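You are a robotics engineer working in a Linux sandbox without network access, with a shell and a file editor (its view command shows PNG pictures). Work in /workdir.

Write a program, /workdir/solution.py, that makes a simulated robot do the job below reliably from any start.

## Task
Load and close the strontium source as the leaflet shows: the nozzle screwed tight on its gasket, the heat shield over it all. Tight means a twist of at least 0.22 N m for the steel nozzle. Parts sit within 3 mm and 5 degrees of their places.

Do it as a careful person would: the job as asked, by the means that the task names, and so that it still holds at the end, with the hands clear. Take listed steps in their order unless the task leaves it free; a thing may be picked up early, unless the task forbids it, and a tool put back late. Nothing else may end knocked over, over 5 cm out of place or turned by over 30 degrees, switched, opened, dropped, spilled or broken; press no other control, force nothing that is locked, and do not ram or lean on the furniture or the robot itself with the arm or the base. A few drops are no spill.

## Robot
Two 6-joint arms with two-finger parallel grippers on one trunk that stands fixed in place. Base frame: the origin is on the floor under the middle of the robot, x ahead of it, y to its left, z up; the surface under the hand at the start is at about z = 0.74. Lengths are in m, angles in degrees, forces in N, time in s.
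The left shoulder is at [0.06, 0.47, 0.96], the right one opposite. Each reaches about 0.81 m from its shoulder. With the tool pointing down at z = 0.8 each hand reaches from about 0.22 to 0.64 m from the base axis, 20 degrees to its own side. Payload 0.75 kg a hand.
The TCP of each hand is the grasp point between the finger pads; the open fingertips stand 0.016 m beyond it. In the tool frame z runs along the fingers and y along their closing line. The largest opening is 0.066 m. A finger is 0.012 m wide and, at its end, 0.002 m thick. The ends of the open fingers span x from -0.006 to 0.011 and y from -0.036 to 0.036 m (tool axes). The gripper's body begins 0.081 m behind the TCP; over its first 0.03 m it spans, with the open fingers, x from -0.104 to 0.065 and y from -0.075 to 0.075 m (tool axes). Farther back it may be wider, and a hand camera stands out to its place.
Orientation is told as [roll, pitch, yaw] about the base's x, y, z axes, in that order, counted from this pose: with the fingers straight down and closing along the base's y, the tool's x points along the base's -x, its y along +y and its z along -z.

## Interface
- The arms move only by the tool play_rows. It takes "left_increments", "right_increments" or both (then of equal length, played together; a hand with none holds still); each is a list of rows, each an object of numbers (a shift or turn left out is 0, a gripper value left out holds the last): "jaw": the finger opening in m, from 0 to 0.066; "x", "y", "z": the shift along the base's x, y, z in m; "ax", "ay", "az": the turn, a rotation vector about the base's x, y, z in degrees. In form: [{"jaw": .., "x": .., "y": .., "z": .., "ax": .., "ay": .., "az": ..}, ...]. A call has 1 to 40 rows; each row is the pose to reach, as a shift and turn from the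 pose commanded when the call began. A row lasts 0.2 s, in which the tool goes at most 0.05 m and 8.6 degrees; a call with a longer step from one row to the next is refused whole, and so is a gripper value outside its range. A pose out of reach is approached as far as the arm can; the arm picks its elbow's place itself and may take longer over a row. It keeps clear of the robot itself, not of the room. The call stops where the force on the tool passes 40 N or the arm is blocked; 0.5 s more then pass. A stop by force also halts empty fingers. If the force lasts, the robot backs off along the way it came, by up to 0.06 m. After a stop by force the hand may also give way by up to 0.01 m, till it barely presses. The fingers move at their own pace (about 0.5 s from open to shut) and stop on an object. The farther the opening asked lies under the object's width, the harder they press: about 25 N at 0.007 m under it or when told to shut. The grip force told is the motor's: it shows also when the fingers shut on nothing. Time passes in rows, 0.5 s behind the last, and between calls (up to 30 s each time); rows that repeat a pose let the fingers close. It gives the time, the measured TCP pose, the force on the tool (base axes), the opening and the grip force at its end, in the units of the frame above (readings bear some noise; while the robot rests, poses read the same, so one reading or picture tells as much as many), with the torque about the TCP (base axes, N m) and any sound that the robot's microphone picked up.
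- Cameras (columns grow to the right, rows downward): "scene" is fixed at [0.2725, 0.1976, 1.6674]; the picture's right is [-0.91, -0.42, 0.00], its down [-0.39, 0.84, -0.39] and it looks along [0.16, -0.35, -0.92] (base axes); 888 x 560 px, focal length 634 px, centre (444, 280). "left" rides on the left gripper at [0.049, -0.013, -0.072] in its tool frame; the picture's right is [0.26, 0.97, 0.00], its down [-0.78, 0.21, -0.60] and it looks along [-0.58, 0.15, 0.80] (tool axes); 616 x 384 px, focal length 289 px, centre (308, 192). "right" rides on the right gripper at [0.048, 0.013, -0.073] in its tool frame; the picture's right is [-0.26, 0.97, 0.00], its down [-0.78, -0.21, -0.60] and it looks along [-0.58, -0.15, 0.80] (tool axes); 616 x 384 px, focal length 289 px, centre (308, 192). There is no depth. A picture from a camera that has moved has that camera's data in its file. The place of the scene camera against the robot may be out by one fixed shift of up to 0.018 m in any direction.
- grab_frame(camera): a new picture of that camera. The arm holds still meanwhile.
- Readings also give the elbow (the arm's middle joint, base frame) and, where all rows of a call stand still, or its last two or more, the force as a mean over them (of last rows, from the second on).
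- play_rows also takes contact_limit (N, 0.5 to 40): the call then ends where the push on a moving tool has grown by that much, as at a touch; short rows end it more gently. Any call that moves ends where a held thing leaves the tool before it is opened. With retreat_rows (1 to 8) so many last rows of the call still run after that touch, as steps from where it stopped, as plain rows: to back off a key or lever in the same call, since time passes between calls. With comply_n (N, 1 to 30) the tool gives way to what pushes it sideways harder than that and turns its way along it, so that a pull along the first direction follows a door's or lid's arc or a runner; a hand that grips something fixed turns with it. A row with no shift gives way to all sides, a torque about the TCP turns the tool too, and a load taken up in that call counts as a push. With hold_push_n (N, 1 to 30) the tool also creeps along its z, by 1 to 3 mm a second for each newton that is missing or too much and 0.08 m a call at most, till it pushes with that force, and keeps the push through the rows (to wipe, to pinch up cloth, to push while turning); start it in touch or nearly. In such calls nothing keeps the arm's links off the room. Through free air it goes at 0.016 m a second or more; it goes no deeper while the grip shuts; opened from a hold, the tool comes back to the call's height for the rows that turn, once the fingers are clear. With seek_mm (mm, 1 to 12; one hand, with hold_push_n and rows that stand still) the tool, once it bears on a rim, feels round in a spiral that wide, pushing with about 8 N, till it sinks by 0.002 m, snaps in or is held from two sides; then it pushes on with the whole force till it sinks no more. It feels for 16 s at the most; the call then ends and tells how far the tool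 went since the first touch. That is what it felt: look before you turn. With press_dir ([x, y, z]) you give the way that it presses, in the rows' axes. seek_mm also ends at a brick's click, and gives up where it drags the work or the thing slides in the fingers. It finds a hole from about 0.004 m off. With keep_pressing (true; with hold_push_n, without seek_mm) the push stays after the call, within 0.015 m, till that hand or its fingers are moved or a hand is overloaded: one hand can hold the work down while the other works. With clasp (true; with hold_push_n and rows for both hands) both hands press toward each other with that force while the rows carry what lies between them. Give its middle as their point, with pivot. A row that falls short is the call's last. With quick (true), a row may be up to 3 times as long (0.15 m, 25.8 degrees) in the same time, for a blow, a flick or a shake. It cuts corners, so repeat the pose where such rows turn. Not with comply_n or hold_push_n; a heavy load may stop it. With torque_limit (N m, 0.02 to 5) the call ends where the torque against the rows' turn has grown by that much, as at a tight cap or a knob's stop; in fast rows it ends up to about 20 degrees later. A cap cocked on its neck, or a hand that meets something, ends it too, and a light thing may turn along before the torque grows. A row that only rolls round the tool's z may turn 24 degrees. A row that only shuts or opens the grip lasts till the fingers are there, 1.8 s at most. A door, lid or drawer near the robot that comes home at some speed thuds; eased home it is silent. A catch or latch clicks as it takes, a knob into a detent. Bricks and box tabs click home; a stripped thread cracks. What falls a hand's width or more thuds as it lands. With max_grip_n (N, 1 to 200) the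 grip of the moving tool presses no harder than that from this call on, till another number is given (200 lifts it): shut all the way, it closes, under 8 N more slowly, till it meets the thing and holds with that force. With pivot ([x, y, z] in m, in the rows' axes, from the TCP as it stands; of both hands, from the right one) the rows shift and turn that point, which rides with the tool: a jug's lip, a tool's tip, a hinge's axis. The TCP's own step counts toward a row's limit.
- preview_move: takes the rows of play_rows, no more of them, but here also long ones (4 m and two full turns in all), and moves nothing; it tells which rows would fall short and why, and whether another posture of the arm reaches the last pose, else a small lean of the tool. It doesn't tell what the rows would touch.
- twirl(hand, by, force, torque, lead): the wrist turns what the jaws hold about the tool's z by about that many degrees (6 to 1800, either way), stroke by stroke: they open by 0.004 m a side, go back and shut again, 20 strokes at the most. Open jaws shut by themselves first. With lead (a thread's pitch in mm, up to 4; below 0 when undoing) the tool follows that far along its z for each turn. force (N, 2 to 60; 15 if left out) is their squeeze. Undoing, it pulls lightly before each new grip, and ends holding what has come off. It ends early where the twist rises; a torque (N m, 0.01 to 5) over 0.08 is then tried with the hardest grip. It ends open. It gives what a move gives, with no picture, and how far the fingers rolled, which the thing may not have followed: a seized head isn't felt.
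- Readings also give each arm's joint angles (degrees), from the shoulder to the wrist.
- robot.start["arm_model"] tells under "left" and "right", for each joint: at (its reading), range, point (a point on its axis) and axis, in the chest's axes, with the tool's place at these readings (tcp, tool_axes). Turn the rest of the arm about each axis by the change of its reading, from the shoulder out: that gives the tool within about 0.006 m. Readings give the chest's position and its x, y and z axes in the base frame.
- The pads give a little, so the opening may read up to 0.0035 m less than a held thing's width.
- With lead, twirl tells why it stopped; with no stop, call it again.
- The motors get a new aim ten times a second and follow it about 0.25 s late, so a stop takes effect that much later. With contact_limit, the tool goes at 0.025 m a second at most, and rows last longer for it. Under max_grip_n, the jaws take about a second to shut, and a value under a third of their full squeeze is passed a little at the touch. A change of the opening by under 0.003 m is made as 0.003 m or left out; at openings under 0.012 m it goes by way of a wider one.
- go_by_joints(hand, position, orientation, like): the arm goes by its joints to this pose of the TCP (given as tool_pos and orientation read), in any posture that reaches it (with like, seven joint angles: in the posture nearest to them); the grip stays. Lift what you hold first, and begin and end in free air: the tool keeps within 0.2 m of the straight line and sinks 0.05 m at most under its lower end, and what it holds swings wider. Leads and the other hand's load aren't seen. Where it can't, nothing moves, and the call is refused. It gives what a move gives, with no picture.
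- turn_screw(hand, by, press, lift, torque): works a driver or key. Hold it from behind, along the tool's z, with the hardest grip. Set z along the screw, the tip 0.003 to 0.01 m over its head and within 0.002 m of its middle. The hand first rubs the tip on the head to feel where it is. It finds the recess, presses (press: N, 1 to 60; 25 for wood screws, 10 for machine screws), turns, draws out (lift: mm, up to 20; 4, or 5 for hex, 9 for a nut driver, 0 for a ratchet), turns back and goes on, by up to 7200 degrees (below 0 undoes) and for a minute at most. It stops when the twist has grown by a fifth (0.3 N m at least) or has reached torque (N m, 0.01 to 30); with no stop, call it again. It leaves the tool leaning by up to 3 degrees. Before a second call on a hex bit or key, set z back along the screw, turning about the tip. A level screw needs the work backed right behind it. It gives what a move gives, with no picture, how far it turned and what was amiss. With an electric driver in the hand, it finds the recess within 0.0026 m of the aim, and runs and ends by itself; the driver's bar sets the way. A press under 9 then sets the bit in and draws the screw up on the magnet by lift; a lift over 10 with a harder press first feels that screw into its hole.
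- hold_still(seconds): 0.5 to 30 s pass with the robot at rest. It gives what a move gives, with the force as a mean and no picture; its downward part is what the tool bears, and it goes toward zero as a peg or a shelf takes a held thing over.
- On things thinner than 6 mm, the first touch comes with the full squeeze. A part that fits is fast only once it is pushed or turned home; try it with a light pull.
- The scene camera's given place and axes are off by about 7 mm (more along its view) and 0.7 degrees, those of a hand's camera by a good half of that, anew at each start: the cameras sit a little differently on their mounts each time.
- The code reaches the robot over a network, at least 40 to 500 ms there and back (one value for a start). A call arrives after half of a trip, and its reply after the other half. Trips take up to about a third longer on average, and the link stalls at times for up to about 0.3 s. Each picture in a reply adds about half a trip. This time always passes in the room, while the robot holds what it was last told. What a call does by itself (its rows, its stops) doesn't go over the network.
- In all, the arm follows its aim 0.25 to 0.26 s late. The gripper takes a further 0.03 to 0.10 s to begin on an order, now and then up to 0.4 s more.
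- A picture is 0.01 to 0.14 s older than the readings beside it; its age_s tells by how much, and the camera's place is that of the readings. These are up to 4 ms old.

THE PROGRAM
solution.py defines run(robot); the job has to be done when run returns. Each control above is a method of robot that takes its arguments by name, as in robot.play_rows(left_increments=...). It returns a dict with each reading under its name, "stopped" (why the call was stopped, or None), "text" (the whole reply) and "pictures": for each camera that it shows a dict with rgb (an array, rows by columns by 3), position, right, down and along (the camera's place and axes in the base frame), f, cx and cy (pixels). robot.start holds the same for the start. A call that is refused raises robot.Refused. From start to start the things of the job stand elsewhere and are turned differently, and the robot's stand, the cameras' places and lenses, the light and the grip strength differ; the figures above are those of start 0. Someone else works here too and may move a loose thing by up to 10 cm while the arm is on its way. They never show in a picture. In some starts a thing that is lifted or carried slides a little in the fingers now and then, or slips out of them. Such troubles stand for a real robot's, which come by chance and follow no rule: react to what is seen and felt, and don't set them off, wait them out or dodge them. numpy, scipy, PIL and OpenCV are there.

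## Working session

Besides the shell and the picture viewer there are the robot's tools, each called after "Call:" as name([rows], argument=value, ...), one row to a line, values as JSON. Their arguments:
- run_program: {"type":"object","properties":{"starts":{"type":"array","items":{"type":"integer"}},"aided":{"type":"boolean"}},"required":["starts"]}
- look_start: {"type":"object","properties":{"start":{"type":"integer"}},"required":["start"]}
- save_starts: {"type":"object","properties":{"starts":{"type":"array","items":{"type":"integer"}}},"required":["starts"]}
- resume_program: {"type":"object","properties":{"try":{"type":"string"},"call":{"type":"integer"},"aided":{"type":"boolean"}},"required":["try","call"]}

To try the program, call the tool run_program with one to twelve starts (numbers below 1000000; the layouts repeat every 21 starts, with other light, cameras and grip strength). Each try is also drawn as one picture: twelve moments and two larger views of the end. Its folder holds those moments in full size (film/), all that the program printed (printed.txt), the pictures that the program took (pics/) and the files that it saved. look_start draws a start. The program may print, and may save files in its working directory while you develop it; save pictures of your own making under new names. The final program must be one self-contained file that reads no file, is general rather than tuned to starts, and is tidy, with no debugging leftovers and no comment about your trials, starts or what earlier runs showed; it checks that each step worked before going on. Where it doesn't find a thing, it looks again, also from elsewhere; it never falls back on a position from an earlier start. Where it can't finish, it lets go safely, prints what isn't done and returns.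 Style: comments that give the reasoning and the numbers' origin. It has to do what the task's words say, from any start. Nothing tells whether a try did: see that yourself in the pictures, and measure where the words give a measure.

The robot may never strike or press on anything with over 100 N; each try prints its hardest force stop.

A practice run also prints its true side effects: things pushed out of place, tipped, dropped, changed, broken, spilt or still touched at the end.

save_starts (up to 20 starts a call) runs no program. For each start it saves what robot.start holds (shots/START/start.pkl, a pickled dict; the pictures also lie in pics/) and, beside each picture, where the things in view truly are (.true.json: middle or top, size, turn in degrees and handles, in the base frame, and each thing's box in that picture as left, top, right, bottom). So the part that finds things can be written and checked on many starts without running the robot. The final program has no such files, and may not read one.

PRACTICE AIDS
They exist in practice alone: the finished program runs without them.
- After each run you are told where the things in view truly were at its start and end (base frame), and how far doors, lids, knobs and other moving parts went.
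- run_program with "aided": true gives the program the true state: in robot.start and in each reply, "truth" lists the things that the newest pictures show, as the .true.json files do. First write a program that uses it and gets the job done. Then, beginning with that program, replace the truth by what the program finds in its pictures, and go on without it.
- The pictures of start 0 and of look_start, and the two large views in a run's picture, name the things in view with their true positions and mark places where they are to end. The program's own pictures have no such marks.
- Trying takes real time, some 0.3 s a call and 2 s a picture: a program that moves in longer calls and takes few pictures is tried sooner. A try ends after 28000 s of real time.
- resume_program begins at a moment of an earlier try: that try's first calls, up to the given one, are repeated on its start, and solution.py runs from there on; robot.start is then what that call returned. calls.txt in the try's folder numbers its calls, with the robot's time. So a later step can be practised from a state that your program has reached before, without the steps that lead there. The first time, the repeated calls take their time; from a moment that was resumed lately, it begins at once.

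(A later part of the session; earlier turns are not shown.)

```bash
cd /workdir; cat src/c_vision.py
```

```text
# ------------------------------------------------------------------ vision

# A finger in the tool frame, with y counted from its inner face; fitted to hand-camera pictures at several
# openings. Its outline there is made of three straight edges (start, direction, length, way out): the ridge
# on the camera's side, the tip and the far edge of the inner face. Two convex pieces cover all of it.
FINGER_EDGES = [((9.6, 2.3, 13.5), (0.2, 0.43, -1), 20, (0.3, 1, 0.3)), ((1, 0, 15.1), (1, 0, 0), 7, (0, 0, 1)),
                ((-1, 0.1, 13.5), (-0.35, 0.1, -1), 34, (-1, 0, 0))]
FINGER_PIECES = [np.array(piece) * MM for piece in (
    [(0, 0, 15.1), (9.3, 0, 15.1), (9.3, 1.9, 15.1), (0, 1.9, 15.1),
     (22, 6, -50), (22, 30, -50), (-23, 6, -50), (-23, 30, -50)],
    [(x, y, z) for x, z in ((18, -30), (26, -42), (29, -52), (25, -62), (-25, -62)) for y in (6, 33)])]


class View:
    """A picture with its camera's pose; that of a hand camera follows the arm's calibration."""

    def __init__(self, picture, arm=None):
        self.rgb = cv2.GaussianBlur(np.asarray(picture["rgb"], np.float32), (0, 0), 0.6)
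        self.focal = picture["f"]
        # The given centre counts from the picture's corner, an index from the first pixel's middle.
        self.centre = np.array([picture["cx"], picture["cy"]]) - 0.5
        self.size = np.array(self.rgb.shape[1::-1])
        self.pose = frame(picture["position"], Rotation.from_matrix(
            np.array([picture["right"], picture["down"], picture["along"]]).T).as_matrix())
        self.arm = arm
        self.fingers = np.zeros(self.rgb.shape[:2], np.uint8)
        if arm:
            self.joints, self.width = inverse(arm.name, self.pose @ invert(arm.given_mount)), arm.width
            self.refresh()

    def refresh(self):
        """Take over the arm's present calibration, and mask its fingers."""
        self.tool = self.arm.pose_at(self.joints)
        self.pose = self.tool @ self.arm.mount
        self.fingers[:] = 0
        for bit, side in ((1, -1), (2, 1)):
            mask = np.zeros_like(self.fingers)
            for piece in FINGER_PIECES:
                corners = self.project(carry(self.tool, (piece + [0, self.width / 2, 0]) * [1, side, 1]))
                cv2.fillConvexPoly(mask, cv2.convexHull(np.round(corners).astype(np.int32)), bit)
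            self.fingers |= cv2.dilate(mask, np.ones((5, 5), np.uint8))

    @property
    def eye(self):
        return self.pose[:3, 3]

    def project(self, points):
        seen = (np.asarray(points) - self.eye) @ self.pose[:3, :3]
        return seen[..., :2] / np.maximum(seen[..., 2:], 1e-3) * self.focal + self.centre

    def ray(self, pixels):
        flat = (np.asarray(pixels, float) - self.centre) / self.focal
        return np.concatenate([flat, np.ones_like(flat[..., :1])], -1) @ self.pose[:3, :3].T

    def on_level(self, pixels, height):
        ray = self.ray(pixels)
        return self.eye + ray * ((height - self.eye[2]) / np.minimum(ray[..., 2:], -1e-3))

    def shows(self, points):
        """Which points lie in the picture and not behind a finger."""
        pixels = self.project(points)
        clear = ((pixels > 3) & (pixels < self.size - 4)).all(-1)
        if self.arm:
            covered = self.pick(pixels, self.fingers)
            across = carry(invert(self.tool), points)[..., 1]
            for bit, side in ((1, -1), (2, 1)):
                outside = np.maximum(side * across, side * self.arm.mount[1, 3]) > self.width / 2
                clear &= ~(outside & (covered & bit > 0))
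        return clear

    def sample(self, pixels, image=None):
        image = self.rgb if image is None else image
        where = [pixels[..., 1], pixels[..., 0]]
        if image.ndim == 2:
            return map_coordinates(image, where, order=1, mode="nearest")
        return np.stack([self.sample(pixels, image[..., k]) for k in range(image.shape[2])], -1)

    def pick(self, pixels, image):
        """The nearest pixels' values, zero outside the picture."""
        index = np.clip(pixels + 0.5, 0, self.size - 1).astype(np.int32)
        return image[index[..., 1], index[..., 0]] * (np.abs(pixels - index).max(-1) < 1)

    def grain(self, blur):
        """Edge direction as a complex number of twice the normal's angle, of length 1 on any clear edge."""
        across, down = (cv2.Sobel(self.rgb, -1, *order) / 8 for order in ((1, 0), (0, 1)))
        field = ((across + 1j * down) ** 2).sum(-1)
        field = field / (np.abs(field) + 60) * (self.fingers == 0)
        return cv2.GaussianBlur(field.real, (0, 0), blur) + 1j * cv2.GaussianBlur(field.imag, (0, 0), blur)

    def colours(self):
        """How well each pixel fits each colour (0 to 1). The green mat tells the light's cast and strength."""
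        red, green, blue = np.moveaxis(np.log(self.rgb + 4), -1, 0)
        warmth, blueness = red - green, blue - green
        mat = (warmth < min(np.percentile(warmth, 4) + 0.12, -0.03)) & (blueness < -0.05) & (green > 3.7)
        if mat.sum() < 500:
            mat = warmth <= np.percentile(warmth, 4)
        # In white light the mat has 0.3 less red and 0.25 less blue than green, on this log scale.
        warmth, blueness = warmth - np.median(warmth[mat]) - 0.3, blueness - np.median(blueness[mat]) - 0.25
        light = green - np.median(green[mat])

        def ramp(value, zero, one):
            return np.clip((value - zero) / (one - zero), 0, 1)

        bare = ramp(warmth, -0.2, -0.1)
        grey = bare * ramp(warmth, 0.3, 0.15) * ramp(blueness, -0.6, -0.4)
        maps = {"bare": bare, "red": ramp(warmth, 0.3, 0.7) * ramp(blueness + 0.3 * warmth, -0.3, -0.1),
                "copper": ramp(warmth, 0.1, 0.25) * ramp(blueness + 0.3 * warmth, -0.05, -0.2),
                "brass": ramp(warmth, -0.15, 0) * ramp(blueness, -0.4, -0.65), "white": grey * ramp(light, -0.1, 0.3),
                "steel": grey * ramp(light, -0.6, -0.25), "olive": grey * ramp(light, -0.55, -0.15),
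                "black": grey * ramp(light, -0.1, -0.4)}
        return {colour: fit * (self.fingers == 0) for colour, fit in maps.items()}


# How the colour changes across an edge, going outward. ANY takes whichever change is strongest.
ANY = (0.0, 0.0, 0.0)
DARK = (0.58, 0.58, 0.58)
BRIGHT = (-0.58, -0.58, -0.58)
WARM = (-1.0, 0.5, 0.5)


def edge(points, along, outward, change):
    """Samples of an edge, a row each: place, direction of the edge, way out of the thing, colour change."""
    return np.hstack([np.broadcast_to(part, np.shape(points)) for part in (points, along, outward, change)])


def circle(centre, radius, count, change=ANY):
    angle = (np.arange(count) + 0.5) * 2 * np.pi / count
    out = np.c_[np.cos(angle), np.sin(angle), np.zeros(count)]
    return edge(np.asarray(centre) + radius * out, np.cross(UP, out), out, change)


def flanks(eye, radius, low, high, count, change=ANY):
    """The two lines where the sight grazes an upright cylinder."""
    if norm(eye[:2]) < radius * 1.05:
        return np.zeros((0, 12))
    heights = (low + (high - low) * (np.arange(count) + 0.5) / count)[:, None] * UP
    outs = [level(bearing(eye) + side * np.arccos(radius / norm(eye[:2]))) for side in (-1, 1)]
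    return np.vstack([edge(heights + radius * out, UP, out, change) for out in outs])


def behind(points, eye, radius, low, high, centre=(0, 0)):
    """Which points an upright cylinder hides from the eye."""
    sight = eye - points
    start = points[..., :2] - centre
    rise = np.where(np.abs(sight[..., 2]) < 1e-9, 1e-9, sight[..., 2])
    ends = np.clip([(low - points[..., 2]) / rise, (high - points[..., 2]) / rise], 0, 1)
    first, last = ends.min(0), ends.max(0)
    nearest = np.clip(-(start * sight[..., :2]).sum(-1) / ((sight[..., :2] ** 2).sum(-1) + 1e-12), first, last)
    return (last > first + 1e-4) & (norm(start + nearest[..., None] * sight[..., :2]) < radius)


def outline(view, shape, pose):
    """A shape's visible edge samples in a view: points in the base frame, pixels, outward normals, changes."""
    rows = shape(carry(invert(pose), view.eye))
    points = carry(pose, rows[:, :3])
    pixels = view.project(points)
    along = unit(view.project(points + rows[:, 3:6] @ pose[:3, :3].T * 1e-4) - pixels)
    normals = np.c_[along[:, 1], -along[:, 0]]
    out = view.project(points + rows[:, 6:9] @ pose[:3, :3].T * 1e-4) - pixels
    normals *= np.where((out * normals).sum(1) < 0, -1, 1)[:, None]
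    keep = view.shows(points)
    return points[keep], pixels[keep], normals[keep], rows[keep, 9:]


def find_edges(view, pixels, normals, changes, reach):
    """How far along its normal each sample's edge lies (pixels), and whether there is one."""
    steps = np.arange(-reach - 1, reach + 1.01, 0.5)
    colours = view.sample(pixels[:, None] + steps[:, None] * normals[:, None])
    slope, steps = colours[:, 2:] - colours[:, :-2], steps[1:-1]
    score = np.where(changes.any(1)[:, None], (slope * changes[:, None]).sum(-1), norm(slope))
    peak = np.zeros_like(score)
    peak[:, 1:-1] = score[:, 1:-1] * (score[:, 1:-1] >= np.maximum(score[:, 2:], score[:, :-2]))
    best = np.clip((peak * np.exp(-0.5 * (steps / reach) ** 2)).argmax(1), 1, len(steps) - 2)
    index = np.arange(len(pixels))
    before, top, after = (score[index, best + k] for k in (-1, 0, 1))
    offset = steps[best] + 0.25 * (before - after) / np.minimum(before - 2 * top + after, -1e-6)
    return offset, peak[index, best] > 5      # grain alone changes by less than 5 grey levels a pixel


def edge_scores(view, shape, pose, shifts, grain):
    """For each shift of the pose, how well the picture's edges run along the shape's (about 0 to 1)."""
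    points, _, normals, _ = outline(view, shape, pose)
    if not len(points):
        return np.zeros(len(shifts))
    facing = (normals[:, 0] - 1j * normals[:, 1]) ** 2
    return np.concatenate([(view.pick(view.project(points + part[:, None]), grain) * facing).real.mean(1)
                           for part in np.array_split(shifts, len(shifts) // 2000 + 1)])


def peaks(places, scores, apart, count):
    """The indices of the best scores whose places lie well apart."""
    scores, best = np.array(scores), []
    while len(best) < count and np.isfinite(scores.max()):
        best.append(scores.argmax())
        scores[norm(places - places[best[-1]]) < apart] = -np.inf
    return best


def grid(radius, step):
    """Level shifts that fill a disc."""
    line = np.arange(-np.ceil(radius / step), np.ceil(radius / step) + 1) * step
    shifts = np.stack(np.meshgrid(line, line, [0.0]), -1).reshape(-1, 3)
    return shifts[norm(shifts) <= radius + 1e-9]


class Fit:
    """A fitted pose, its information matrix, and the share of the shape's edges found where they belong."""

    def __init__(self, pose, information, share, count):
        self.pose, self.information, self.share, self.count = pose, information, share, count

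    @property
    def place(self):
        return self.pose[:3, 3]


def fit_shape(views, shape, pose, spread, reaches=(6, 4, 3, 2, 2), expected=None):
    """Move a shape until its edges lie on those of the pictures.

    spread: how far each of the six parts of the pose may be from the expected pose (one sigma).
    """
    expected = pose if expected is None else expected
    prior = np.diag(1 / np.square(spread)) if np.ndim(spread) == 1 else np.linalg.inv(spread)
    for reach in reaches:
        slopes, offsets, total = [np.zeros((0, 6))], [np.zeros(0)], 0
        for view in views:
            points, pixels, normals, changes = outline(view, shape, pose)
            if len(points):
                offset, found = find_edges(view, pixels, normals, changes, reach)
                pull = np.stack([((view.project(points + step) - pixels) * normals).sum(1)
                                 for step in np.eye(3) * 1e-5], 1) / 1e-5
                slopes.append(np.hstack([pull, np.cross(points - pose[:3, 3], pull)])[found])
                offsets.append(offset[found])
                total += len(points)
        slope, offset = np.vstack(slopes), np.concatenate(offsets)
        # Neighbouring samples share their errors, so each counts as if it were a pixel or more off.
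        sigma, step, away = max(1.0, reach / 2), np.zeros(6), gap(expected, pose)
        for scale in (reach, reach / 2, reach / 4, reach / 4, reach / 4):
            weight = 1 / (1 + ((offset - slope @ step) / scale) ** 2) / sigma ** 2
            information = slope.T * weight @ slope
            step = np.linalg.solve(information + prior, slope.T * weight @ offset - prior @ away)
        pose = nudged(pose, step)
    good = (np.abs(offset - slope @ step) < 0.8).sum()
    return Fit(pose, information, good / max(total, 1), total)


def finger_shape(width):
    rows = []
    for start, direction, length, outward in FINGER_EDGES:
        points = (np.array(start) + np.outer(np.linspace(0, length, 4 + length // 2), direction)) * MM + [0, width / 2, 0]
        for mirror in ([1, -1, 1], [1, 1, 1]):
            rows.append(edge(points * mirror, unit(np.multiply(direction, mirror)), np.multiply(outward, mirror), ANY))
    return lambda eye: np.vstack(rows)


def fit_fingers(view, search):
    """Fit the empty fingers in a hand camera's view; the fit's pose is the tool's."""
    bare, shape, pose = copy.copy(view), finger_shape(view.width), view.tool
    bare.fingers = np.zeros_like(view.fingers)
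    if search:
        # A camera sits up to 9 mm across its line of sight and 16 mm along it from its given place.
        shifts = np.vstack([grid(10 * MM, 0.8 * MM) + depth * MM * UP for depth in range(-16, 17)]) @ view.pose[:3, :3].T
        pose = shifted(pose, shifts[edge_scores(bare, shape, pose, shifts, bare.grain(1.5)).argmax()])
    return fit_shape([bare], shape, pose, [2 * MM] * 3 + [0.4 * DEG] * 3, (4, 3, 2, 2))


# ------------------------------------------------------------------ source
# Sizes measured in calibrated hand-camera pictures. The source's frame lies in the middle of the
# copper body's top face, its y axis through the two heater holes.

BODY_RADIUS, BODY_HEIGHT, BODY_TOP = 35 * MM, 36.3 * MM, TABLE + 70 * MM
NECK_RADIUS, NECK_HEIGHT, BORE_RADIUS = 13.35 * MM, 14.2 * MM, 9.2 * MM
HOLES = np.array([[0, -27.25, 0], [0, 27.25, 0]]) * MM
FLANGE_RADIUS = 51.5 * MM
DOTS = np.array([46 * MM * level(k * np.pi / 4) - BODY_HEIGHT * UP for k in range(8)])


def source_shape(eye, marks=True):
    """The source's edges; without its marks (holes and dots) it looks the same however it is turned."""
    foot = circle(-BODY_HEIGHT * UP, BODY_RADIUS, 50, WARM)
    flange = np.vstack([circle(-BODY_HEIGHT * UP, FLANGE_RADIUS, 40)] + [circle(dot, 3 * MM, 8, DARK) for dot in DOTS if marks])
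    rows = np.vstack([circle((0, 0, 0), BODY_RADIUS, 60), foot[((eye - foot[:, :3]) * foot[:, 6:9]).sum(1) > 0],
                      flanks(eye, BODY_RADIUS, -BODY_HEIGHT, 0, 6, WARM),
                      flange[~behind(flange[:, :3], eye, BODY_RADIUS + 1.5 * MM, -BODY_HEIGHT, 0)]]
                     + [circle(hole, 4.05 * MM, 10, DARK) for hole in HOLES if marks])
    rows = rows[~behind(rows[:, :3], eye, NECK_RADIUS + 1.5 * MM, 0, NECK_HEIGHT)]
    return np.vstack([rows, circle(NECK_HEIGHT * UP, NECK_RADIUS, 24), circle(NECK_HEIGHT * UP, BORE_RADIUS, 18, DARK)])


def plain_source_shape(eye):
    return source_shape(eye, marks=False)


def source_turn(view, pose):
    """Turn the source's pose about its axis until the two holes and the flange's dots fall on dark spots."""
    grey = view.rgb.mean(-1)
    size = 3 * MM / norm(pose[:3, 3] - view.eye) * view.focal
    spots = cv2.GaussianBlur(grey, (0, 0), size * 0.5) - cv2.GaussianBlur(grey, (0, 0), size * 1.5)

    def darkness(angle):
        turned = pose @ frame(axes=about_z(angle))
        eye, marks = carry(invert(turned), view.eye), np.vstack([HOLES, HOLES, DOTS])
        marks = marks[~behind(marks, eye, BODY_RADIUS, -BODY_HEIGHT, 0) & ~behind(marks, eye, NECK_RADIUS, 0, NECK_HEIGHT)]
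        return view.sample(view.project(carry(turned, marks)), spots).sum()

    return pose @ frame(axes=about_z(min(np.arange(-90, 90, 1.5) * DEG, key=darkness)))


def first_source_fit(view, pose):
    """Fit the source in a view whose camera may still be centimetres and several degrees off."""
    sight = pose[:3, 3] - view.eye
    across = grid(0.06, 0.008 * norm(sight)) @ view.pose[:3, :3].T
    shifts = np.vstack([across + sight * farther for farther in np.arange(-0.15, 0.16, 0.03)])
    scores = edge_scores(view, plain_source_shape, pose, shifts, view.grain(2.0))
    fits = []
    for index in peaks(shifts, scores, 0.008, 8):
        start = fit_shape([view], plain_source_shape, shifted(pose, shifts[index]), [0.01] * 3 + [4 * DEG] * 3,
                          (6, 5, 4, 3)).pose
        fits.append(fit_shape([view], source_shape, source_turn(view, start), [0.01] * 3 + [5 * DEG] * 3))
    return max(fits, key=lambda fit: fit.share)


def source_from_above(view):
    """Find the source in the scene picture, anywhere that the hands can work."""
    red, green, blue = np.moveaxis(view.rgb, -1, 0)
    copper = np.clip((red - green) / (red + 20) / 0.25, 0, 1) * np.clip(((red - blue) / (red + 20) - 0.3) / 0.2, 0, 1)
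    grain, best = view.grain(1.0), []
    for tile in grid(0.3, 0.08) + [0.47, 0, BODY_TOP]:
        shifts = grid(0.06, 2 * MM)
        scores = edge_scores(view, plain_source_shape, frame(tile), shifts, grain)
        ring = circle(tile, 25 * MM, 16)[:, :3]
        scores += 0.3 * view.pick(view.project(ring + shifts[:, None]), copper).mean(1)
        best.append((scores.max(), tile + shifts[scores.argmax()]))
    score, place = max(best, key=lambda found: found[0])
    return source_turn(view, frame(place)), score
```

```bash
cd /workdir; cat src/e_parts.py; cat src/f_room.py
```

```text
# ------------------------------------------------------------------- parts

class Part:
    """A turned part. Its frame lies in the middle of the end that goes down, with z along its axis.

    sections: (from, to, radius, colour) in mm, measured in calibrated close-ups.
    rings: further circles on its ends, as (height, radius).
    hold: (height, width) of the place where the fingers take it.
    """

    def __init__(self, name, sections, rings, hold):
        self.name = name
        self.sections = [(low * MM, high * MM, radius * MM, colour) for low, high, radius, colour in sections]
        self.rings = np.array(rings).reshape(-1, 2) * MM
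        self.grip_height, self.grip_width = np.array(hold) * MM
        self.length = self.sections[-1][1]
        self.radius = max(section[2] for section in self.sections)
        self.key = max(self.sections, key=lambda section: section[2])     # the stoutest section
        # The colour that must not be round it: most parts have the mat there, gasket and slug their black stands.
        self.apart = self.key[3] if self.key[3] in ("copper", "olive") else "bare"
        self.pose = None                         # where it was last seen

    def hides(self, points, eye):
        return np.any([behind(points, eye, radius - 0.1 * MM, low + 0.05 * MM, high - 0.05 * MM)
                       for low, high, radius, _ in self.sections], axis=0)

    def shape(self, eye):
        rows = [circle(height * UP, radius, 20) for height, radius in self.rings]
        for low, high, radius, colour in self.sections:
            change = WARM if colour in ("red", "copper") else ANY
            count = int(np.clip(radius / (0.35 * MM), 10, 50))
            rows += [circle(low * UP, radius, count), circle(high * UP, radius, count, change),
                     flanks(eye, radius, low, high, int(np.clip((high - low) / (2 * MM), 1, 20)), change)]
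        rows = np.vstack(rows)
        return rows[~self.hides(rows[:, :3], eye)]

    def paint(self, eye, pixel):
        """Groups of points (points, colour, weight) that should show a colour, or with a weight below 0 should not."""
        groups, (_, _, _, main) = [], self.key
        for low, high, radius, colour in self.sections:
            side = np.vstack([circle((low + (high - low) * share) * UP, radius, 12) for share in (0.2, 0.5, 0.8)])
            points = [side[(unit(eye - side[:, :3]) * side[:, 6:9]).sum(1) > 0.3, :3]]
            for height in (low, high):
                inner = max([ring for at, ring in self.rings if at == height], default=0.4 * radius)
                points.append(circle(height * UP, (inner + radius) / 2, 12)[:, :3])
            points = np.vstack(points)
            points = points[~self.hides(points, eye)]
            if len(points) > 3:
                groups.append((points, colour, 1.0 if colour == main else 0.3))
        rows = self.shape(eye)[::2]
        sight = unit(rows[:, :3] - eye)
        points = rows[:, :3] + unit(np.cross(sight, np.cross(rows[:, 6:9], sight))) * max(3 * pixel, 0.25 * self.radius)
        points = points[~self.hides(2 * points - eye, eye)]
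        total = sum(weight for _, _, weight in groups)
        return [(points, colour, weight / total) for points, colour, weight in groups] + [(points, self.apart, -1.5)]

    def balls(self):
        """Balls (place, radius) that fill the part."""
        return np.array([[0, 0, height, radius] for low, high, radius, _ in self.sections
                         for height in np.linspace(min(low + radius, (low + high) / 2), max(high - radius, (low + high) / 2), 3)])

    def posts(self):
        """Upright cylinders (x, y, radius, top) that cover the part where it stands or lies."""
        if self.pose[2, 2] > 0.9:
            return [[*self.pose[:2, 3], radius, self.pose[2, 3] + high] for _, high, radius, _ in self.sections]
        return [[*carry(self.pose, ball[:3])[:2], ball[3], carry(self.pose, ball[:3])[2] + ball[3]] for ball in self.balls()]


class Plate:
    """A flat rectangle of one colour, given by its middle and half of each side."""

    def __init__(self, middle, half_width, half_length, colour, margin):
        self.middle, self.halves = np.array(middle), np.array([half_width, half_length])
        self.colour, self.margin = colour, margin

    def shape(self, eye):
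        along = np.linspace(-0.9, 0.9, 14)[:, None]
        return np.vstack([edge(self.middle + side * out + along * run, unit(run), unit(side * out), ANY)
                          for out, run in (self.halves, self.halves[::-1]) for side in (-1, 1)])

    def paint(self, eye, pixel):
        rows = self.shape(eye)
        return [(rows[:, :3] + side * self.margin * rows[:, 6:9], self.colour, weight)
                for side, weight in ((-0.6, 1.0), (1.0, -1.0))]


# The leaflet is a card tent: half its depth, half its length and its height. Its frame lies on the table
# under the ridge, with x pointing away from the robot; the lower half of its front is looked for.
LEAFLET = np.array([0.0965, 0.21, 0.265])
LEAFLET_FRONT = Plate(LEAFLET * [-0.75, 0, 0.25], LEAFLET * [0.25, 0, 0.25], LEAFLET * [0, 1, 0], "bare", 0.012)
# The loading block's top. The slug stands 4 mm over the table in a hole 57 mm from the block's middle.
BLOCK_TOP = Plate(22 * MM * UP, (0, 21 * MM, 0), (76 * MM, 0, 0), "black", 0.012)
SLUG_HOLE = np.array([57, 0, 4]) * MM
# The gasket lies 18 mm over the table on the shoulder of its peg.
PEG, PEG_SHOULDER = Part("peg", [(0, 4.5, 24, "black"), (4.5, 18, 11.3, "black")], [], (0, 0)), 18 * MM


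def likeness(view, thing, pose, shifts, grain=None):
    """For each shift of the pose, how well the picture's colours, and its edges if given, fit the thing (to 1)."""
    scores = np.zeros(len(shifts))
    for points, colour, weight in thing.paint(carry(invert(pose), view.eye), norm(pose[:3, 3] - view.eye) / view.focal):
        if len(points):
            scores += weight * view.pick(view.project(carry(pose, points) + shifts[:, None]), view.colours[colour]).mean(1)
    return scores if grain is None else (scores + edge_scores(view, thing.shape, pose, shifts, grain)) / 2


def spots(view, colours, size, centre, reach, allowed):
    """The places, on the level of the centre, where a patch of this radius and the first colour stands out
    most from the second colour."""
    line = np.arange(-reach, reach, size / 3)
    places = np.stack(np.meshgrid(line, line, [0.0]), -1)[:, :, 0] + centre
    inner, outer = (view.pick(view.project(places), view.colours[colour]).astype(np.float32) for colour in colours)
    contrast = (cv2.GaussianBlur(inner, (0, 0), 1.8) - cv2.GaussianBlur(outer, (0, 0), 5)).ravel()
    places = places.reshape(-1, 3)
    kept = (contrast > 0.03) & (norm(places - centre) < reach) & allowed(places)
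    return places[kept][peaks(places[kept], contrast[kept], 1.5 * size, 8)] if kept.any() else []


def best_match(view, thing, poses, reach, grain):
    """The best (score, pose) of a thing within a level shift of one of these poses."""
    found = []
    for pose in poses:
        shifts = grid(reach, reach / 4)
        scores = likeness(view, thing, pose, shifts)
        found.append((scores.max(), shifted(pose, shifts[scores.argmax()])))
    finer = []
    for _, pose in sorted(found, key=lambda match: -match[0])[:4]:
        shifts = grid(reach / 2, reach / 12)
        scores = likeness(view, thing, pose, shifts, grain)
        finer.append((scores.max(), shifted(pose, shifts[scores.argmax()])))
    return max(finer, key=lambda match: match[0])


def find_part(view, part, centre, reach, lying=False, allowed=lambda places: True):
    """Matches (score, pose), best first, of a part that stands or lies on the level of the centre."""
    low, high, radius, colour = part.key
    if lying:
        attitudes = [frame(radius * UP, about_z(angle) @ about_y(np.pi / 2)) @ frame(-(low + high) / 2 * UP)
                     for angle in np.arange(0, 360, 15) * DEG]
    else:
        attitudes = [np.eye(4)]
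    height = radius if lying else max(high - radius, (low + high) / 2)
    grain = view.grain(np.clip(0.08 * radius / norm(centre - view.eye) * view.focal, 1, 2.5))
    matches = [best_match(view, part, [shifted(pose, place - height * UP) for pose in attitudes], 0.5 * radius + 3 * MM, grain)
               for place in spots(view, (colour, part.apart), radius, centre + height * UP, reach, allowed)]
    return sorted(matches, key=lambda match: -match[0])


def find_leaflet(view, source):
    """It stands behind the source and faces the robot, give or take 30 degrees."""
    shifts, found = grid(0.24, 0.008), []
    for angle in np.arange(-30, 31, 3) * DEG:
        pose = frame([source[0, 3] + 0.28, source[1, 3], TABLE], about_z(angle))
        scores = likeness(view, LEAFLET_FRONT, pose, shifts)
        found.append((scores.max(), shifted(pose, shifts[scores.argmax()])))
    pose = max(found, key=lambda match: match[0])[1]
    return best_match(view, LEAFLET_FRONT, [pose @ frame(axes=about_z(k * DEG)) for k in (-2, -1, 0, 1, 2)], 0.012, view.grain(1.5))


def find_block(view, slug, centre, reach, allowed):
    """The loading block's (score, pose), turned so that the slug is at the end that its x axis points to."""
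    grain, turns = view.grain(1.2), [about_z(angle) for angle in np.arange(0, 180, 6) * DEG]
    matches = [best_match(view, BLOCK_TOP, [frame(place - BLOCK_TOP.middle, axes) for axes in turns], 0.035, grain)
               for place in spots(view, ("black", "bare"), 0.035, centre + BLOCK_TOP.middle, reach, allowed)]
    if not matches:
        return 0, None
    score, pose = max(matches, key=lambda match: match[0])
    score, pose = best_match(view, BLOCK_TOP, [pose @ frame(axes=about_z(k * DEG)) for k in (-3, -1, 1, 3)], 0.012, grain)
    ends = [pose, pose @ frame(axes=about_z(np.pi))]
    return score, max(ends, key=lambda end: best_match(view, slug, [end @ frame(SLUG_HOLE)], 0.008, grain)[0])


def make_parts():
    heater = [(0, 26, 4, "steel"), (26, 42, 6, "red")]
    return [Part("first heater", heater, [], (36, 12)),
            Part("second heater", heater, [], (36, 12)),
            Part("crucible", [(0, 47, 9, "white")], [(47, 6.6)], (40, 18)),
            Part("slug", [(0, 54, 6, "olive")], [], (48, 12)),
            Part("gasket", [(0, 2, 13.5, "copper")], [(2, 9.5)], (1, 27)),
            Part("nozzle", [(0, 10, 16.5, "steel"), (10, 35, 17.5, "steel"), (37, 44, 4, "brass")], [(37, 15), (0, 13.6)], (22, 35)),
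            Part("shield", [(0, 93, 38, "steel"), (93, 115, 12, "steel")], [(115, 9)], (105, 24))]


# ---------------------------------------------------------------- planning

# The point between the finger pads that is laid on a part's axis: their middle, 4 mm behind the tips.
PINCH = np.array([4.4, 0, 11]) * MM
# Balls (x, y, z, radius in mm, margins included) that cover a finger, y counted from its inner face,
# and the rest of the hand: rail, both camera housings and the wrist.
FINGER_BALLS = np.array([(x, y, z, 1.2) for z, xs, ys in ((14.5, (0.3, 4.6, 9), (1,)), (8, (-2, 4, 10.5), (1.3, 4.2)))
                         for x in xs for y in ys]
                        + [(x, 5.5, 0, 4.5) for x in (-3, 3.5, 10)] + [(x, 9, -13, 8) for x in (-5, 2.5, 10)]
                        + [(-5, 14, -30, 13), (9, 14, -30, 13), (-9, 21, -52, 21), (13, 21, -52, 21)]) * MM
HAND_BALLS = np.array([(x, y, -97, 26) for x in (-14, 14) for y in (-56, -19, 19, 56)]
                      + [(52, y, -78, 22) for y in (-12, 12)] + [(-85, y, -106, 27) for y in (-8, 8)]
                      + [(-50, 0, -112, 26), (0, 0, -140, 42), (0, 0, -195, 42)]) * MM
# A posture drawn in toward the shoulder, for shoulder, elbow and wrist pitch: the hand is 0.3 m over the table.
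TUCKED = np.array([-25, 112, 85]) * DEG


def moved_balls(pose, balls):
    return np.c_[carry(pose, balls[:, :3]), balls[:, 3]]


def arm_balls(arm, joints, width, load=None):
    """Balls in the base frame that cover an arm; load: those of a held part, in the tool frame."""
    tool = arm.pose_at(joints)
    fingers = FINGER_BALLS + [0, width / 2, 0, 0]
    hand = np.vstack([fingers, fingers * [1, -1, 1, 1], HAND_BALLS] + ([] if load is None else [load]))
    elbow, wrist = elbow_of(arm.name, joints + arm.zero), carry(tool, -HAND * UP)
    forearm = np.c_[np.linspace(elbow, wrist, 6)[:-1], np.full(5, 0.045)]
    return np.vstack([moved_balls(tool, hand), forearm])


class Room:
    """What the arms must keep off, and ways round it."""

    def __init__(self, arms, parts):
        self.arms, self.parts = arms, parts
        self.source = self.leaflet = None
        self.stands = {}                         # posts of the loading block and the gasket's peg

    def posts(self):
        x, y, top = self.source[:3, 3]
        posts = [[x, y, 0.08, TABLE + 0.016], [x, y, FLANGE_RADIUS, top - BODY_HEIGHT + 2 * MM], [x, y, BODY_RADIUS, top],
                 [x, y, NECK_RADIUS, top + NECK_HEIGHT]]
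        posts += [post for stand in self.stands.values() for post in stand]
        return np.array(posts + [post for part in self.parts if part.pose is not None for post in part.posts()])

    def checker(self, arm, others=None):
        """A function that tells by how much balls clear all but this arm. others: where the other arm is or will be."""
        posts = self.posts()
        if others is None:
            other = next(one for one in self.arms if one is not arm)
            others = arm_balls(other, other.joints, other.width)
        # The neighbouring job's chassis (0.1 m high) and plugs begin 0.33 m to the source's right.
        edge_y, edge_x = self.source[1, 3] - 0.325, self.source[0, 3] + 0.02

        def clearance(balls):
            place, radius = balls[:, :3], balls[:, 3]
            beside, over = norm(place[:, None, :2] - posts[:, :2]) - posts[:, 2], place[:, 2:] - posts[:, 3]
            free = [np.where((beside > 0) & (over > 0), np.hypot(beside, over), np.maximum(beside, over)).min(1),
                    place[:, 2] - TABLE,
                    np.maximum(place[:, 1] - edge_y, place[:, 2] - TABLE - 0.02),
                    np.max([place[:, 1] - edge_y, edge_x - place[:, 0], place[:, 2] - TABLE - 0.11], axis=0),
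                    (norm(place[:, None] - others[:, :3]) - others[:, 3]).min(1) - 0.012]
            if self.leaflet is not None:
                x, y, z = carry(invert(self.leaflet), place).T
                slope = (np.abs(x) * LEAFLET[2] + z * LEAFLET[0] - LEAFLET[0] * LEAFLET[2]) / np.hypot(LEAFLET[0], LEAFLET[2])
                free.append(np.max([slope, np.abs(y) - LEAFLET[1], z - LEAFLET[2]], axis=0) - 0.008)
            return (np.min(free, axis=0) - radius).min()

        return clearance

    def route(self, arm, goal, load=None):
        """Joint readings from here to a posture: straight if that is free, else by way of tucked postures."""
        clearance = self.checker(arm)

        def free(joints):
            return clearance(arm_balls(arm, joints, max(arm.width, arm.jaw), load))

        def tucked(joints, share):
            joints = joints.copy()
            joints[[1, 2, 4]] += share * (TUCKED - joints[[1, 2, 4]])
            return joints

        ends = [(arm.pose_at(joints)[:3, 3], free(joints)) for joints in (arm.joints, goal)]
        best = (-np.inf, None)
        for first, second in sorted(itertools.product((0, 0.25, 0.5, 1), repeat=2), key=sum):
            corners = [arm.joints, tucked(arm.joints, first), tucked(goal, second), goal]
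            path = []
            for a, b in zip(corners, corners[1:]):
                span = max(np.abs(b - a).max() / (3 * DEG), norm(gap(arm.pose_at(a), arm.pose_at(b))[:3]) / 0.018)
                path += list(np.linspace(a, b, int(np.ceil(span)) + 1)[1:])
            # Fast moves stray by a centimetre or so; near its ends a way need be no freer than they are.
            spare = min((free(joints) - min([0.02] + [at_end + 0.15 * norm(arm.pose_at(joints)[:3, 3] - place) - 2 * MM
                                                      for place, at_end in ends]) for joints in path), default=0)
            best = max(best, (spare, path), key=lambda way: way[0])
            if spare >= 0:
                break
        if best[0] < -0.012:
            raise Trouble("there is no free way for the %s arm" % arm.name)
        return best[1][-3::-2][::-1] + best[1][-2:]

    def travel(self, arm, pose, load=None, jaw=None):
        path = self.route(arm, arm.joints_for(pose), load)
        if path:
            return arm.follow(path, jaw, rest=2)

    def park(self, arm):
        """Out of the scene camera's and the other arm's way."""
        self.travel(arm, frame([0.25, 0.5 * SIDE[arm.name], 1.08], tool_axes(0.15 * SIDE[arm.name], 0)))

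    def viewpoint(self, arm, target, azimuth, lean, distance, others=None, tilt=0.0):
        """A free pose, as like the wished one as may be, whose camera sees the target over the fingertips."""
        clearance = self.checker(arm, others)
        sight = arm.mount[:3, :3] @ unit(np.array([0, -0.4, 1.0]))
        changes = itertools.product(np.arange(-60, 61, 15) * DEG, np.arange(-40, 61, 10) * DEG, np.arange(0, 0.16, 0.025))
        for swing, more, farther in sorted(changes, key=lambda c: c[0] ** 2 + c[1] ** 2 + (8 * c[2]) ** 2):
            axes = tool_axes(azimuth + swing, lean + more) @ about_x(tilt)
            pose = frame(target - axes @ (arm.mount[:3, 3] + sight * (distance + farther)), axes)
            joints = arm.joints_for(pose)
            if ease(joints) > 0 and clearance(arm_balls(arm, joints, OPEN)) > 0.012:
                ray = np.linspace(target, carry(pose, arm.mount[:3, 3]), 12)[3:]
                if clearance(np.c_[ray, np.zeros(9)]) > 0:
                    return pose
        raise Trouble("the %s hand cannot get a view" % arm.name)
```

```bash
cd /workdir; cat src/g_job.py src/z_exp2.py src/hook.py; cat dev.py fake.py tmp/close.py; nproc; free -g
```

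```text
# --------------------------------------------------------------------- job

# Views of the source for each arm's calibration: swing from the line to its shoulder, lean and sideways tilt
# (degrees), distance (m) and finger opening (m). They differ enough to tell the joints' offsets apart.
CALIBRATION_VIEWS = [(0, 10, 0, 0.24, OPEN), (35, 15, 6, 0.2, 0.04), (-35, 15, -6, 0.2, OPEN),
                     (-15, 35, 6, 0.18, 0.04), (20, 30, -6, 0.16, OPEN), (0, 5, 0, 0.16, OPEN)]


class Job:
    def __init__(self, robot):
        self.robot = robot
        self.arms = [Arm(robot, name) for name in SIDE]
        self.parts = make_parts()
        self.room = Room(self.arms, self.parts)

    def other(self, arm):
        return next(one for one in self.arms if one is not arm)

    def calibrate(self):
        room = self.room
        calibration = Calibration(self.arms, room.source)
        for arm in self.arms:
            good, located = 0, False
            for swing, lean, tilt, distance, jaw in CALIBRATION_VIEWS * 2:
                target = room.source[:3, 3]
                azimuth = bearing(target - SHOULDER[arm.name]) + swing * DEG
                room.travel(arm, room.viewpoint(arm, target, azimuth, lean * DEG, distance, tilt=tilt * DEG), jaw=jaw)
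                view = arm.look()
                fingers = fit_fingers(view, search=not located)
                if fingers.share > 0.6:
                    located = True
                    calibration.add(view, fingers, fingers=True)
                    calibration.solve()
                    view.refresh()
                fit = fit_shape([view], source_shape, calibration.source, [5 * MM] * 3 + [2 * DEG] * 3, (8, 6, 4, 3, 2, 2))
                if fit.share < 0.7:
                    fit = first_source_fit(view, calibration.source)
                LOG(arm.name, 'fingers %.2f source %.2f' % (fingers.share, fit.share), (gap(calibration.source, fit.pose) / ([MM] * 3 + [DEG] * 3)).round(2))
                if fit.share > 0.6:
                    good += 1
                    calibration.add(view, fit)
                    calibration.solve()
                    room.source = calibration.source
                if good >= len(CALIBRATION_VIEWS) and located:
                    break
            if good < 4 or not located:
                raise Trouble("the %s camera cannot be calibrated on the source" % arm.name)
            room.park(arm)
        self.calibration = calibration
        LOG('cal', room.source[:3, 3], [(arm.zero / DEG).round(2) for arm in self.arms])
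def setup(robot):
    J=Job(robot);room=J.room
    room.source,_=source_from_above(View(robot.start['pictures']['scene']))
    for a in J.arms:
        g=a.joints_for(frame([0.25, 0.5 * SIDE[a.name], 1.08], tool_axes(0.15 * SIDE[a.name], 0)))
        a.follow(list(np.linspace(a.joints,g,int(np.abs(g-a.joints).max()/(6*DEG))+2)[1:]),rest=2)
    r=robot.grab_frame(camera='scene');sv=View(r['pictures']['scene']);T=[t for t in r['truth'] if 'centre' in t]
    room.source,sc=source_from_above(sv);_,room.leaflet=find_leaflet(sv,room.source);LOG(room.source[:3,3],room.leaflet[:3,3])
    for p in J.parts:
        t=next(t for t in T if t['name'].endswith(p.name.split()[-1]));T.remove(t);p.truth=t
        p.pose=frame([*t['centre'][:2],t['foot_top_z'][0]]) if t['tilt']<45 else frame(t['centre'],about_z(t['yaw']*DEG)@about_y(np.pi/2))@frame(-UP*.022)
    J.calibrate();KEEP('cal',None,(room.source,{a.name:(a.zero,a.mount) for a in J.arms}))
    return J
def run(robot):
    J=setup(robot);room=J.room
    for a in J.arms:
        for p in J.parts[1:]:
            c=carry(p.pose,p.length/2*UP)
            if min(SIDE,key=lambda n:norm(c-SHOULDER[n]))!=a.name:continue
            az=bearing(c-SHOULDER[a.name]);d=.13 if p.name!='shield' else .2
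            for sw,lean,tilt in ((0,25,0),(45,45,0),(-45,45,0))+(((0,5,0),) if p.name=='nozzle' else ()):
                room.travel(a,room.viewpoint(a,c,az+sw*DEG,lean*DEG,d,tilt=tilt*DEG));KEEP(p.name,a.look(),p.truth)
        S=room.source[:3,3];az=bearing(S-SHOULDER[a.name])
        for lean,sw in ((25,0),(40,30)):
            for extra in range(0,30,3):
                P=frame(S+UP*.05,tool_axes(az+sw*DEG,(lean+extra)*DEG))
                if ease(a.joints_for(P))>8*DEG and ease(a.joints_for(shifted(P,UP*.03)))>8*DEG:break
            room.travel(a,shifted(P,UP*.03));LOG(a.name,'hover',(gap(a.pose,shifted(P,UP*.03))/([MM]*3+[DEG]*3)).round(2),(a.joints/DEG).round())
            a.move(P,.008);a.settle(P,-P[2,:3]*.04);a.look();LOG('   after look',(gap(a.pose,P)/([MM]*3+[DEG]*3)).round(2))
            for d in ([1,0,0],[0,-1,0],[-1.5,1,0]):
                Q=shifted(P,np.array(d)*MM);LOG('  step',d);a.settle(Q,-P[2,:3]*.04)
            for k in (1,2,3):
                a.move(shifted(Q,-UP*k*.005),.003);LOG('   down',(gap(a.pose,shifted(Q,-UP*k*.005))/([MM]*3+[DEG]*3)).round(2))
            LOG('   friction',(a.friction.state/([MM]*3+[DEG]*15)).round(2))
        room.park(a)

import pickle as _pk,traceback as _tb
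_L=[];_K=[];_CALLS=[]
np.set_printoptions(suppress=True,precision=4,linewidth=200)
def LOG(*a): _L.append('[%d] '%len(_CALLS)+' '.join(str(x) for x in a))
def KEEP(tag,v,extra=None):
    _K.append(dict(tag=tag,extra=extra,call=len(_CALLS),**({} if v is None else dict(pose=v.pose,arm=v.arm.name if v.arm else None,joints=getattr(v,'joints',None),width=getattr(v,'width',None),tool=getattr(v,'tool',None)))))
class _Spy:
    def __init__(s,r): s._r=r;s.start=r.start;s.Refused=r.Refused
    def __getattr__(s,n):
        f=getattr(s._r,n)
        def g(**k):
            o=f(**k)
            q=dict(o)
            if 'pictures' in q: q['pictures']={c:{**p,'rgb':cv2.imencode('.png',p['rgb'])[1]} for c,p in q['pictures'].items()}
            _CALLS.append((n,k,q));return o
        return g
_run=run
def run(robot):
    try: _run(_Spy(robot))
    except Exception: print(_tb.format_exc()[-1200:]);LOG(_tb.format_exc())
    finally:
        open('log.txt','w').write('\n'.join(_L)+'\n');_pk.dump((robot.start,_CALLS,_K),open('log.pkl','wb'))
import sys,glob,pickle,types
def load(extra=()):
    m=types.ModuleType('sol');src=''.join(open(f).read() for f in sorted(glob.glob('/workdir/src/[a-y]_*.py')))
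    open('/workdir/tmp/_all.py','w').write(src)
    m.LOG=lambda *a:None;m.KEEP=m.LOG
    exec(compile(src,'/workdir/tmp/_all.py','exec'),m.__dict__);return m
import cv2,numpy as np
def runlog(d):
    start,calls,keep=pickle.load(open(f'/workdir/runs/{d}/log.pkl','rb'))
    return start,calls,keep
def picture(calls,n):
    p=dict(next(iter(calls[n-1][2]['pictures'].values())));p['rgb']=cv2.imdecode(p['rgb'],1);return p
def sheet(ims,cols,path='/workdir/tmp/a.png'):
    ims=list(ims)
    while len(ims)%cols: ims.append(np.zeros_like(ims[0]))
    cv2.imwrite(path,np.vstack([np.hstack(ims[k:k+cols]) for k in range(0,len(ims),cols)]))
class _R: pass
def fakearms(m,start):
    r=_R();r.start=start;return {n:m.Arm(r,n) for n in m.SIDE}
def viewof(m,A,calls,n):
    """view of call n (1-based count as in KEEP)"""
    cam=calls[n-1][1]['camera'];p=picture(calls,n)
    if cam not in A: return m.View(p)
    A[cam].width=next(o[cam+'_width'] for _,_,o in calls[n-1::-1] if cam+'_width' in o)
    return m.View(p,A[cam])
def overlay(m,v,items,box=None,zoom=2,mask=False,gamma=1.):
    """items: (shape,pose) ; box=(cx,cy,w,h)"""
    im=(np.clip(v.rgb[...,::-1]/255,0,1)**gamma*255).astype(np.uint8)
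    if mask: im[(v.fingers>0)&(cv2.erode(v.fingers,np.ones((3,3),np.uint8))==0)]=(255,0,255)
    cx,cy,w,h=box or (im.shape[1]/2,im.shape[0]/2,im.shape[1],im.shape[0]);x0,y0=int(cx-w/2),int(cy-h/2)
    z=cv2.warpAffine(im,np.array([[zoom,0,(.5-x0)*zoom-.5],[0,zoom,(.5-y0)*zoom-.5]],float),(int(w*zoom),int(h*zoom)),flags=cv2.INTER_CUBIC)
    for k,(sh,P) in enumerate(items):
        for p in m.outline(v,sh,P)[1]: cv2.circle(z,tuple(np.round((p+.5-[x0,y0])*zoom-.5).astype(int).tolist()),1,[(255,255,0),(0,255,255),(255,0,255)][k%3],-1)
    return z
"""Kinematics-only stand-in to catch crashes."""
import pickle,sys,numpy as np,os,json
os.chdir('/workdir/tmp');g={};exec(open('/workdir/solution.py').read(),g)
class F:
    class Refused(Exception):pass
    def __init__(s,i):
        s.start=pickle.load(open(f'/workdir/shots/{i}/start.pkl','rb'));s.st=dict(s.start);s.truth=json.load(open(f'/workdir/shots/{i}/pics/000_scene.true.json'))['things'];s.start['truth']=s.truth
        s.A={n:g['Arm'](s,n) for n in g['SIDE']};s.P={n:a.aim for n,a in s.A.items()};s.n=0
    def play_rows(s,**k):
        for n in s.P:
            if n+'_increments' in k:
                r=k[n+'_increments'][-1];s.n+=len(k[n+'_increments'])*.2+.8
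                s.P[n]=P=g['nudged'](s.P[n],np.array([r[a] for a in('x','y','z','ax','ay','az')])*([1]*3+[np.pi/180]*3))
                s.st[n+'_tool_pos']=P[:3,3];s.st[n+'_orientation']=g['Rotation'].from_matrix(P[:3,:3]@g['DOWN']).as_euler('xyz',degrees=True)
        return dict(s.st,pictures={})
    def grab_frame(s,camera):
        p=dict(s.start['pictures'][camera])
        if camera in s.P: C=s.P[camera]@s.A[camera].given_mount;p.update(position=C[:3,3],right=C[:3,0],down=C[:3,1],along=C[:3,2])
        return dict(pictures={camera:p},truth=s.truth)
if len(sys.argv)>2: g['Job'].calibrate=lambda s:None
f=F(int(sys.argv[1]));g['run'](f);print('time',f.n)
import sys,time; sys.path.insert(0,'/workdir')
from dev import *
m=load();np.set_printoptions(suppress=True,precision=2,linewidth=200)
MM,DEG,UP=m.MM,m.DEG,m.UP
def opened(d):
    s,c,K=runlog(d);A=fakearms(m,s);S,cal=next(k['extra'] for k in K if k['tag']=='cal')
    for h,a in A.items(): a.zero,a.mount=cal[h]
    return s,c,K,A,S
def truthpose(t): return m.frame([*t['centre'][:2],t['foot_top_z'][0]]) if t['tilt']<45 else m.frame(t['centre'],m.about_z(t['yaw']*DEG)@m.about_y(np.pi/2))@m.frame(-UP*.022)
if __name__=='__main__':
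    s,c,K,A,S=opened('006_start18');P={p.name:p for p in m.make_parts()};ims=[]
    for k in K:
        if k['tag'] in P:
            v=viewof(m,A,c,k['call']);t=k['extra'];p=v.project(np.array(t['centre']));w=132 if k['tag']!='shield' else 198
            z=overlay(m,v,[],(p[0],p[1],w,w),264/w,True,.8);cv2.putText(z,str(k['call']),(3,14),0,.5,(0,0,255));ims.append(z[:264,:264])
    sheet(ims,7)
2
               total        used        free      shared  buff/cache   available
Mem:               3           0           3           0           0           3
Swap:              0           0           0
```

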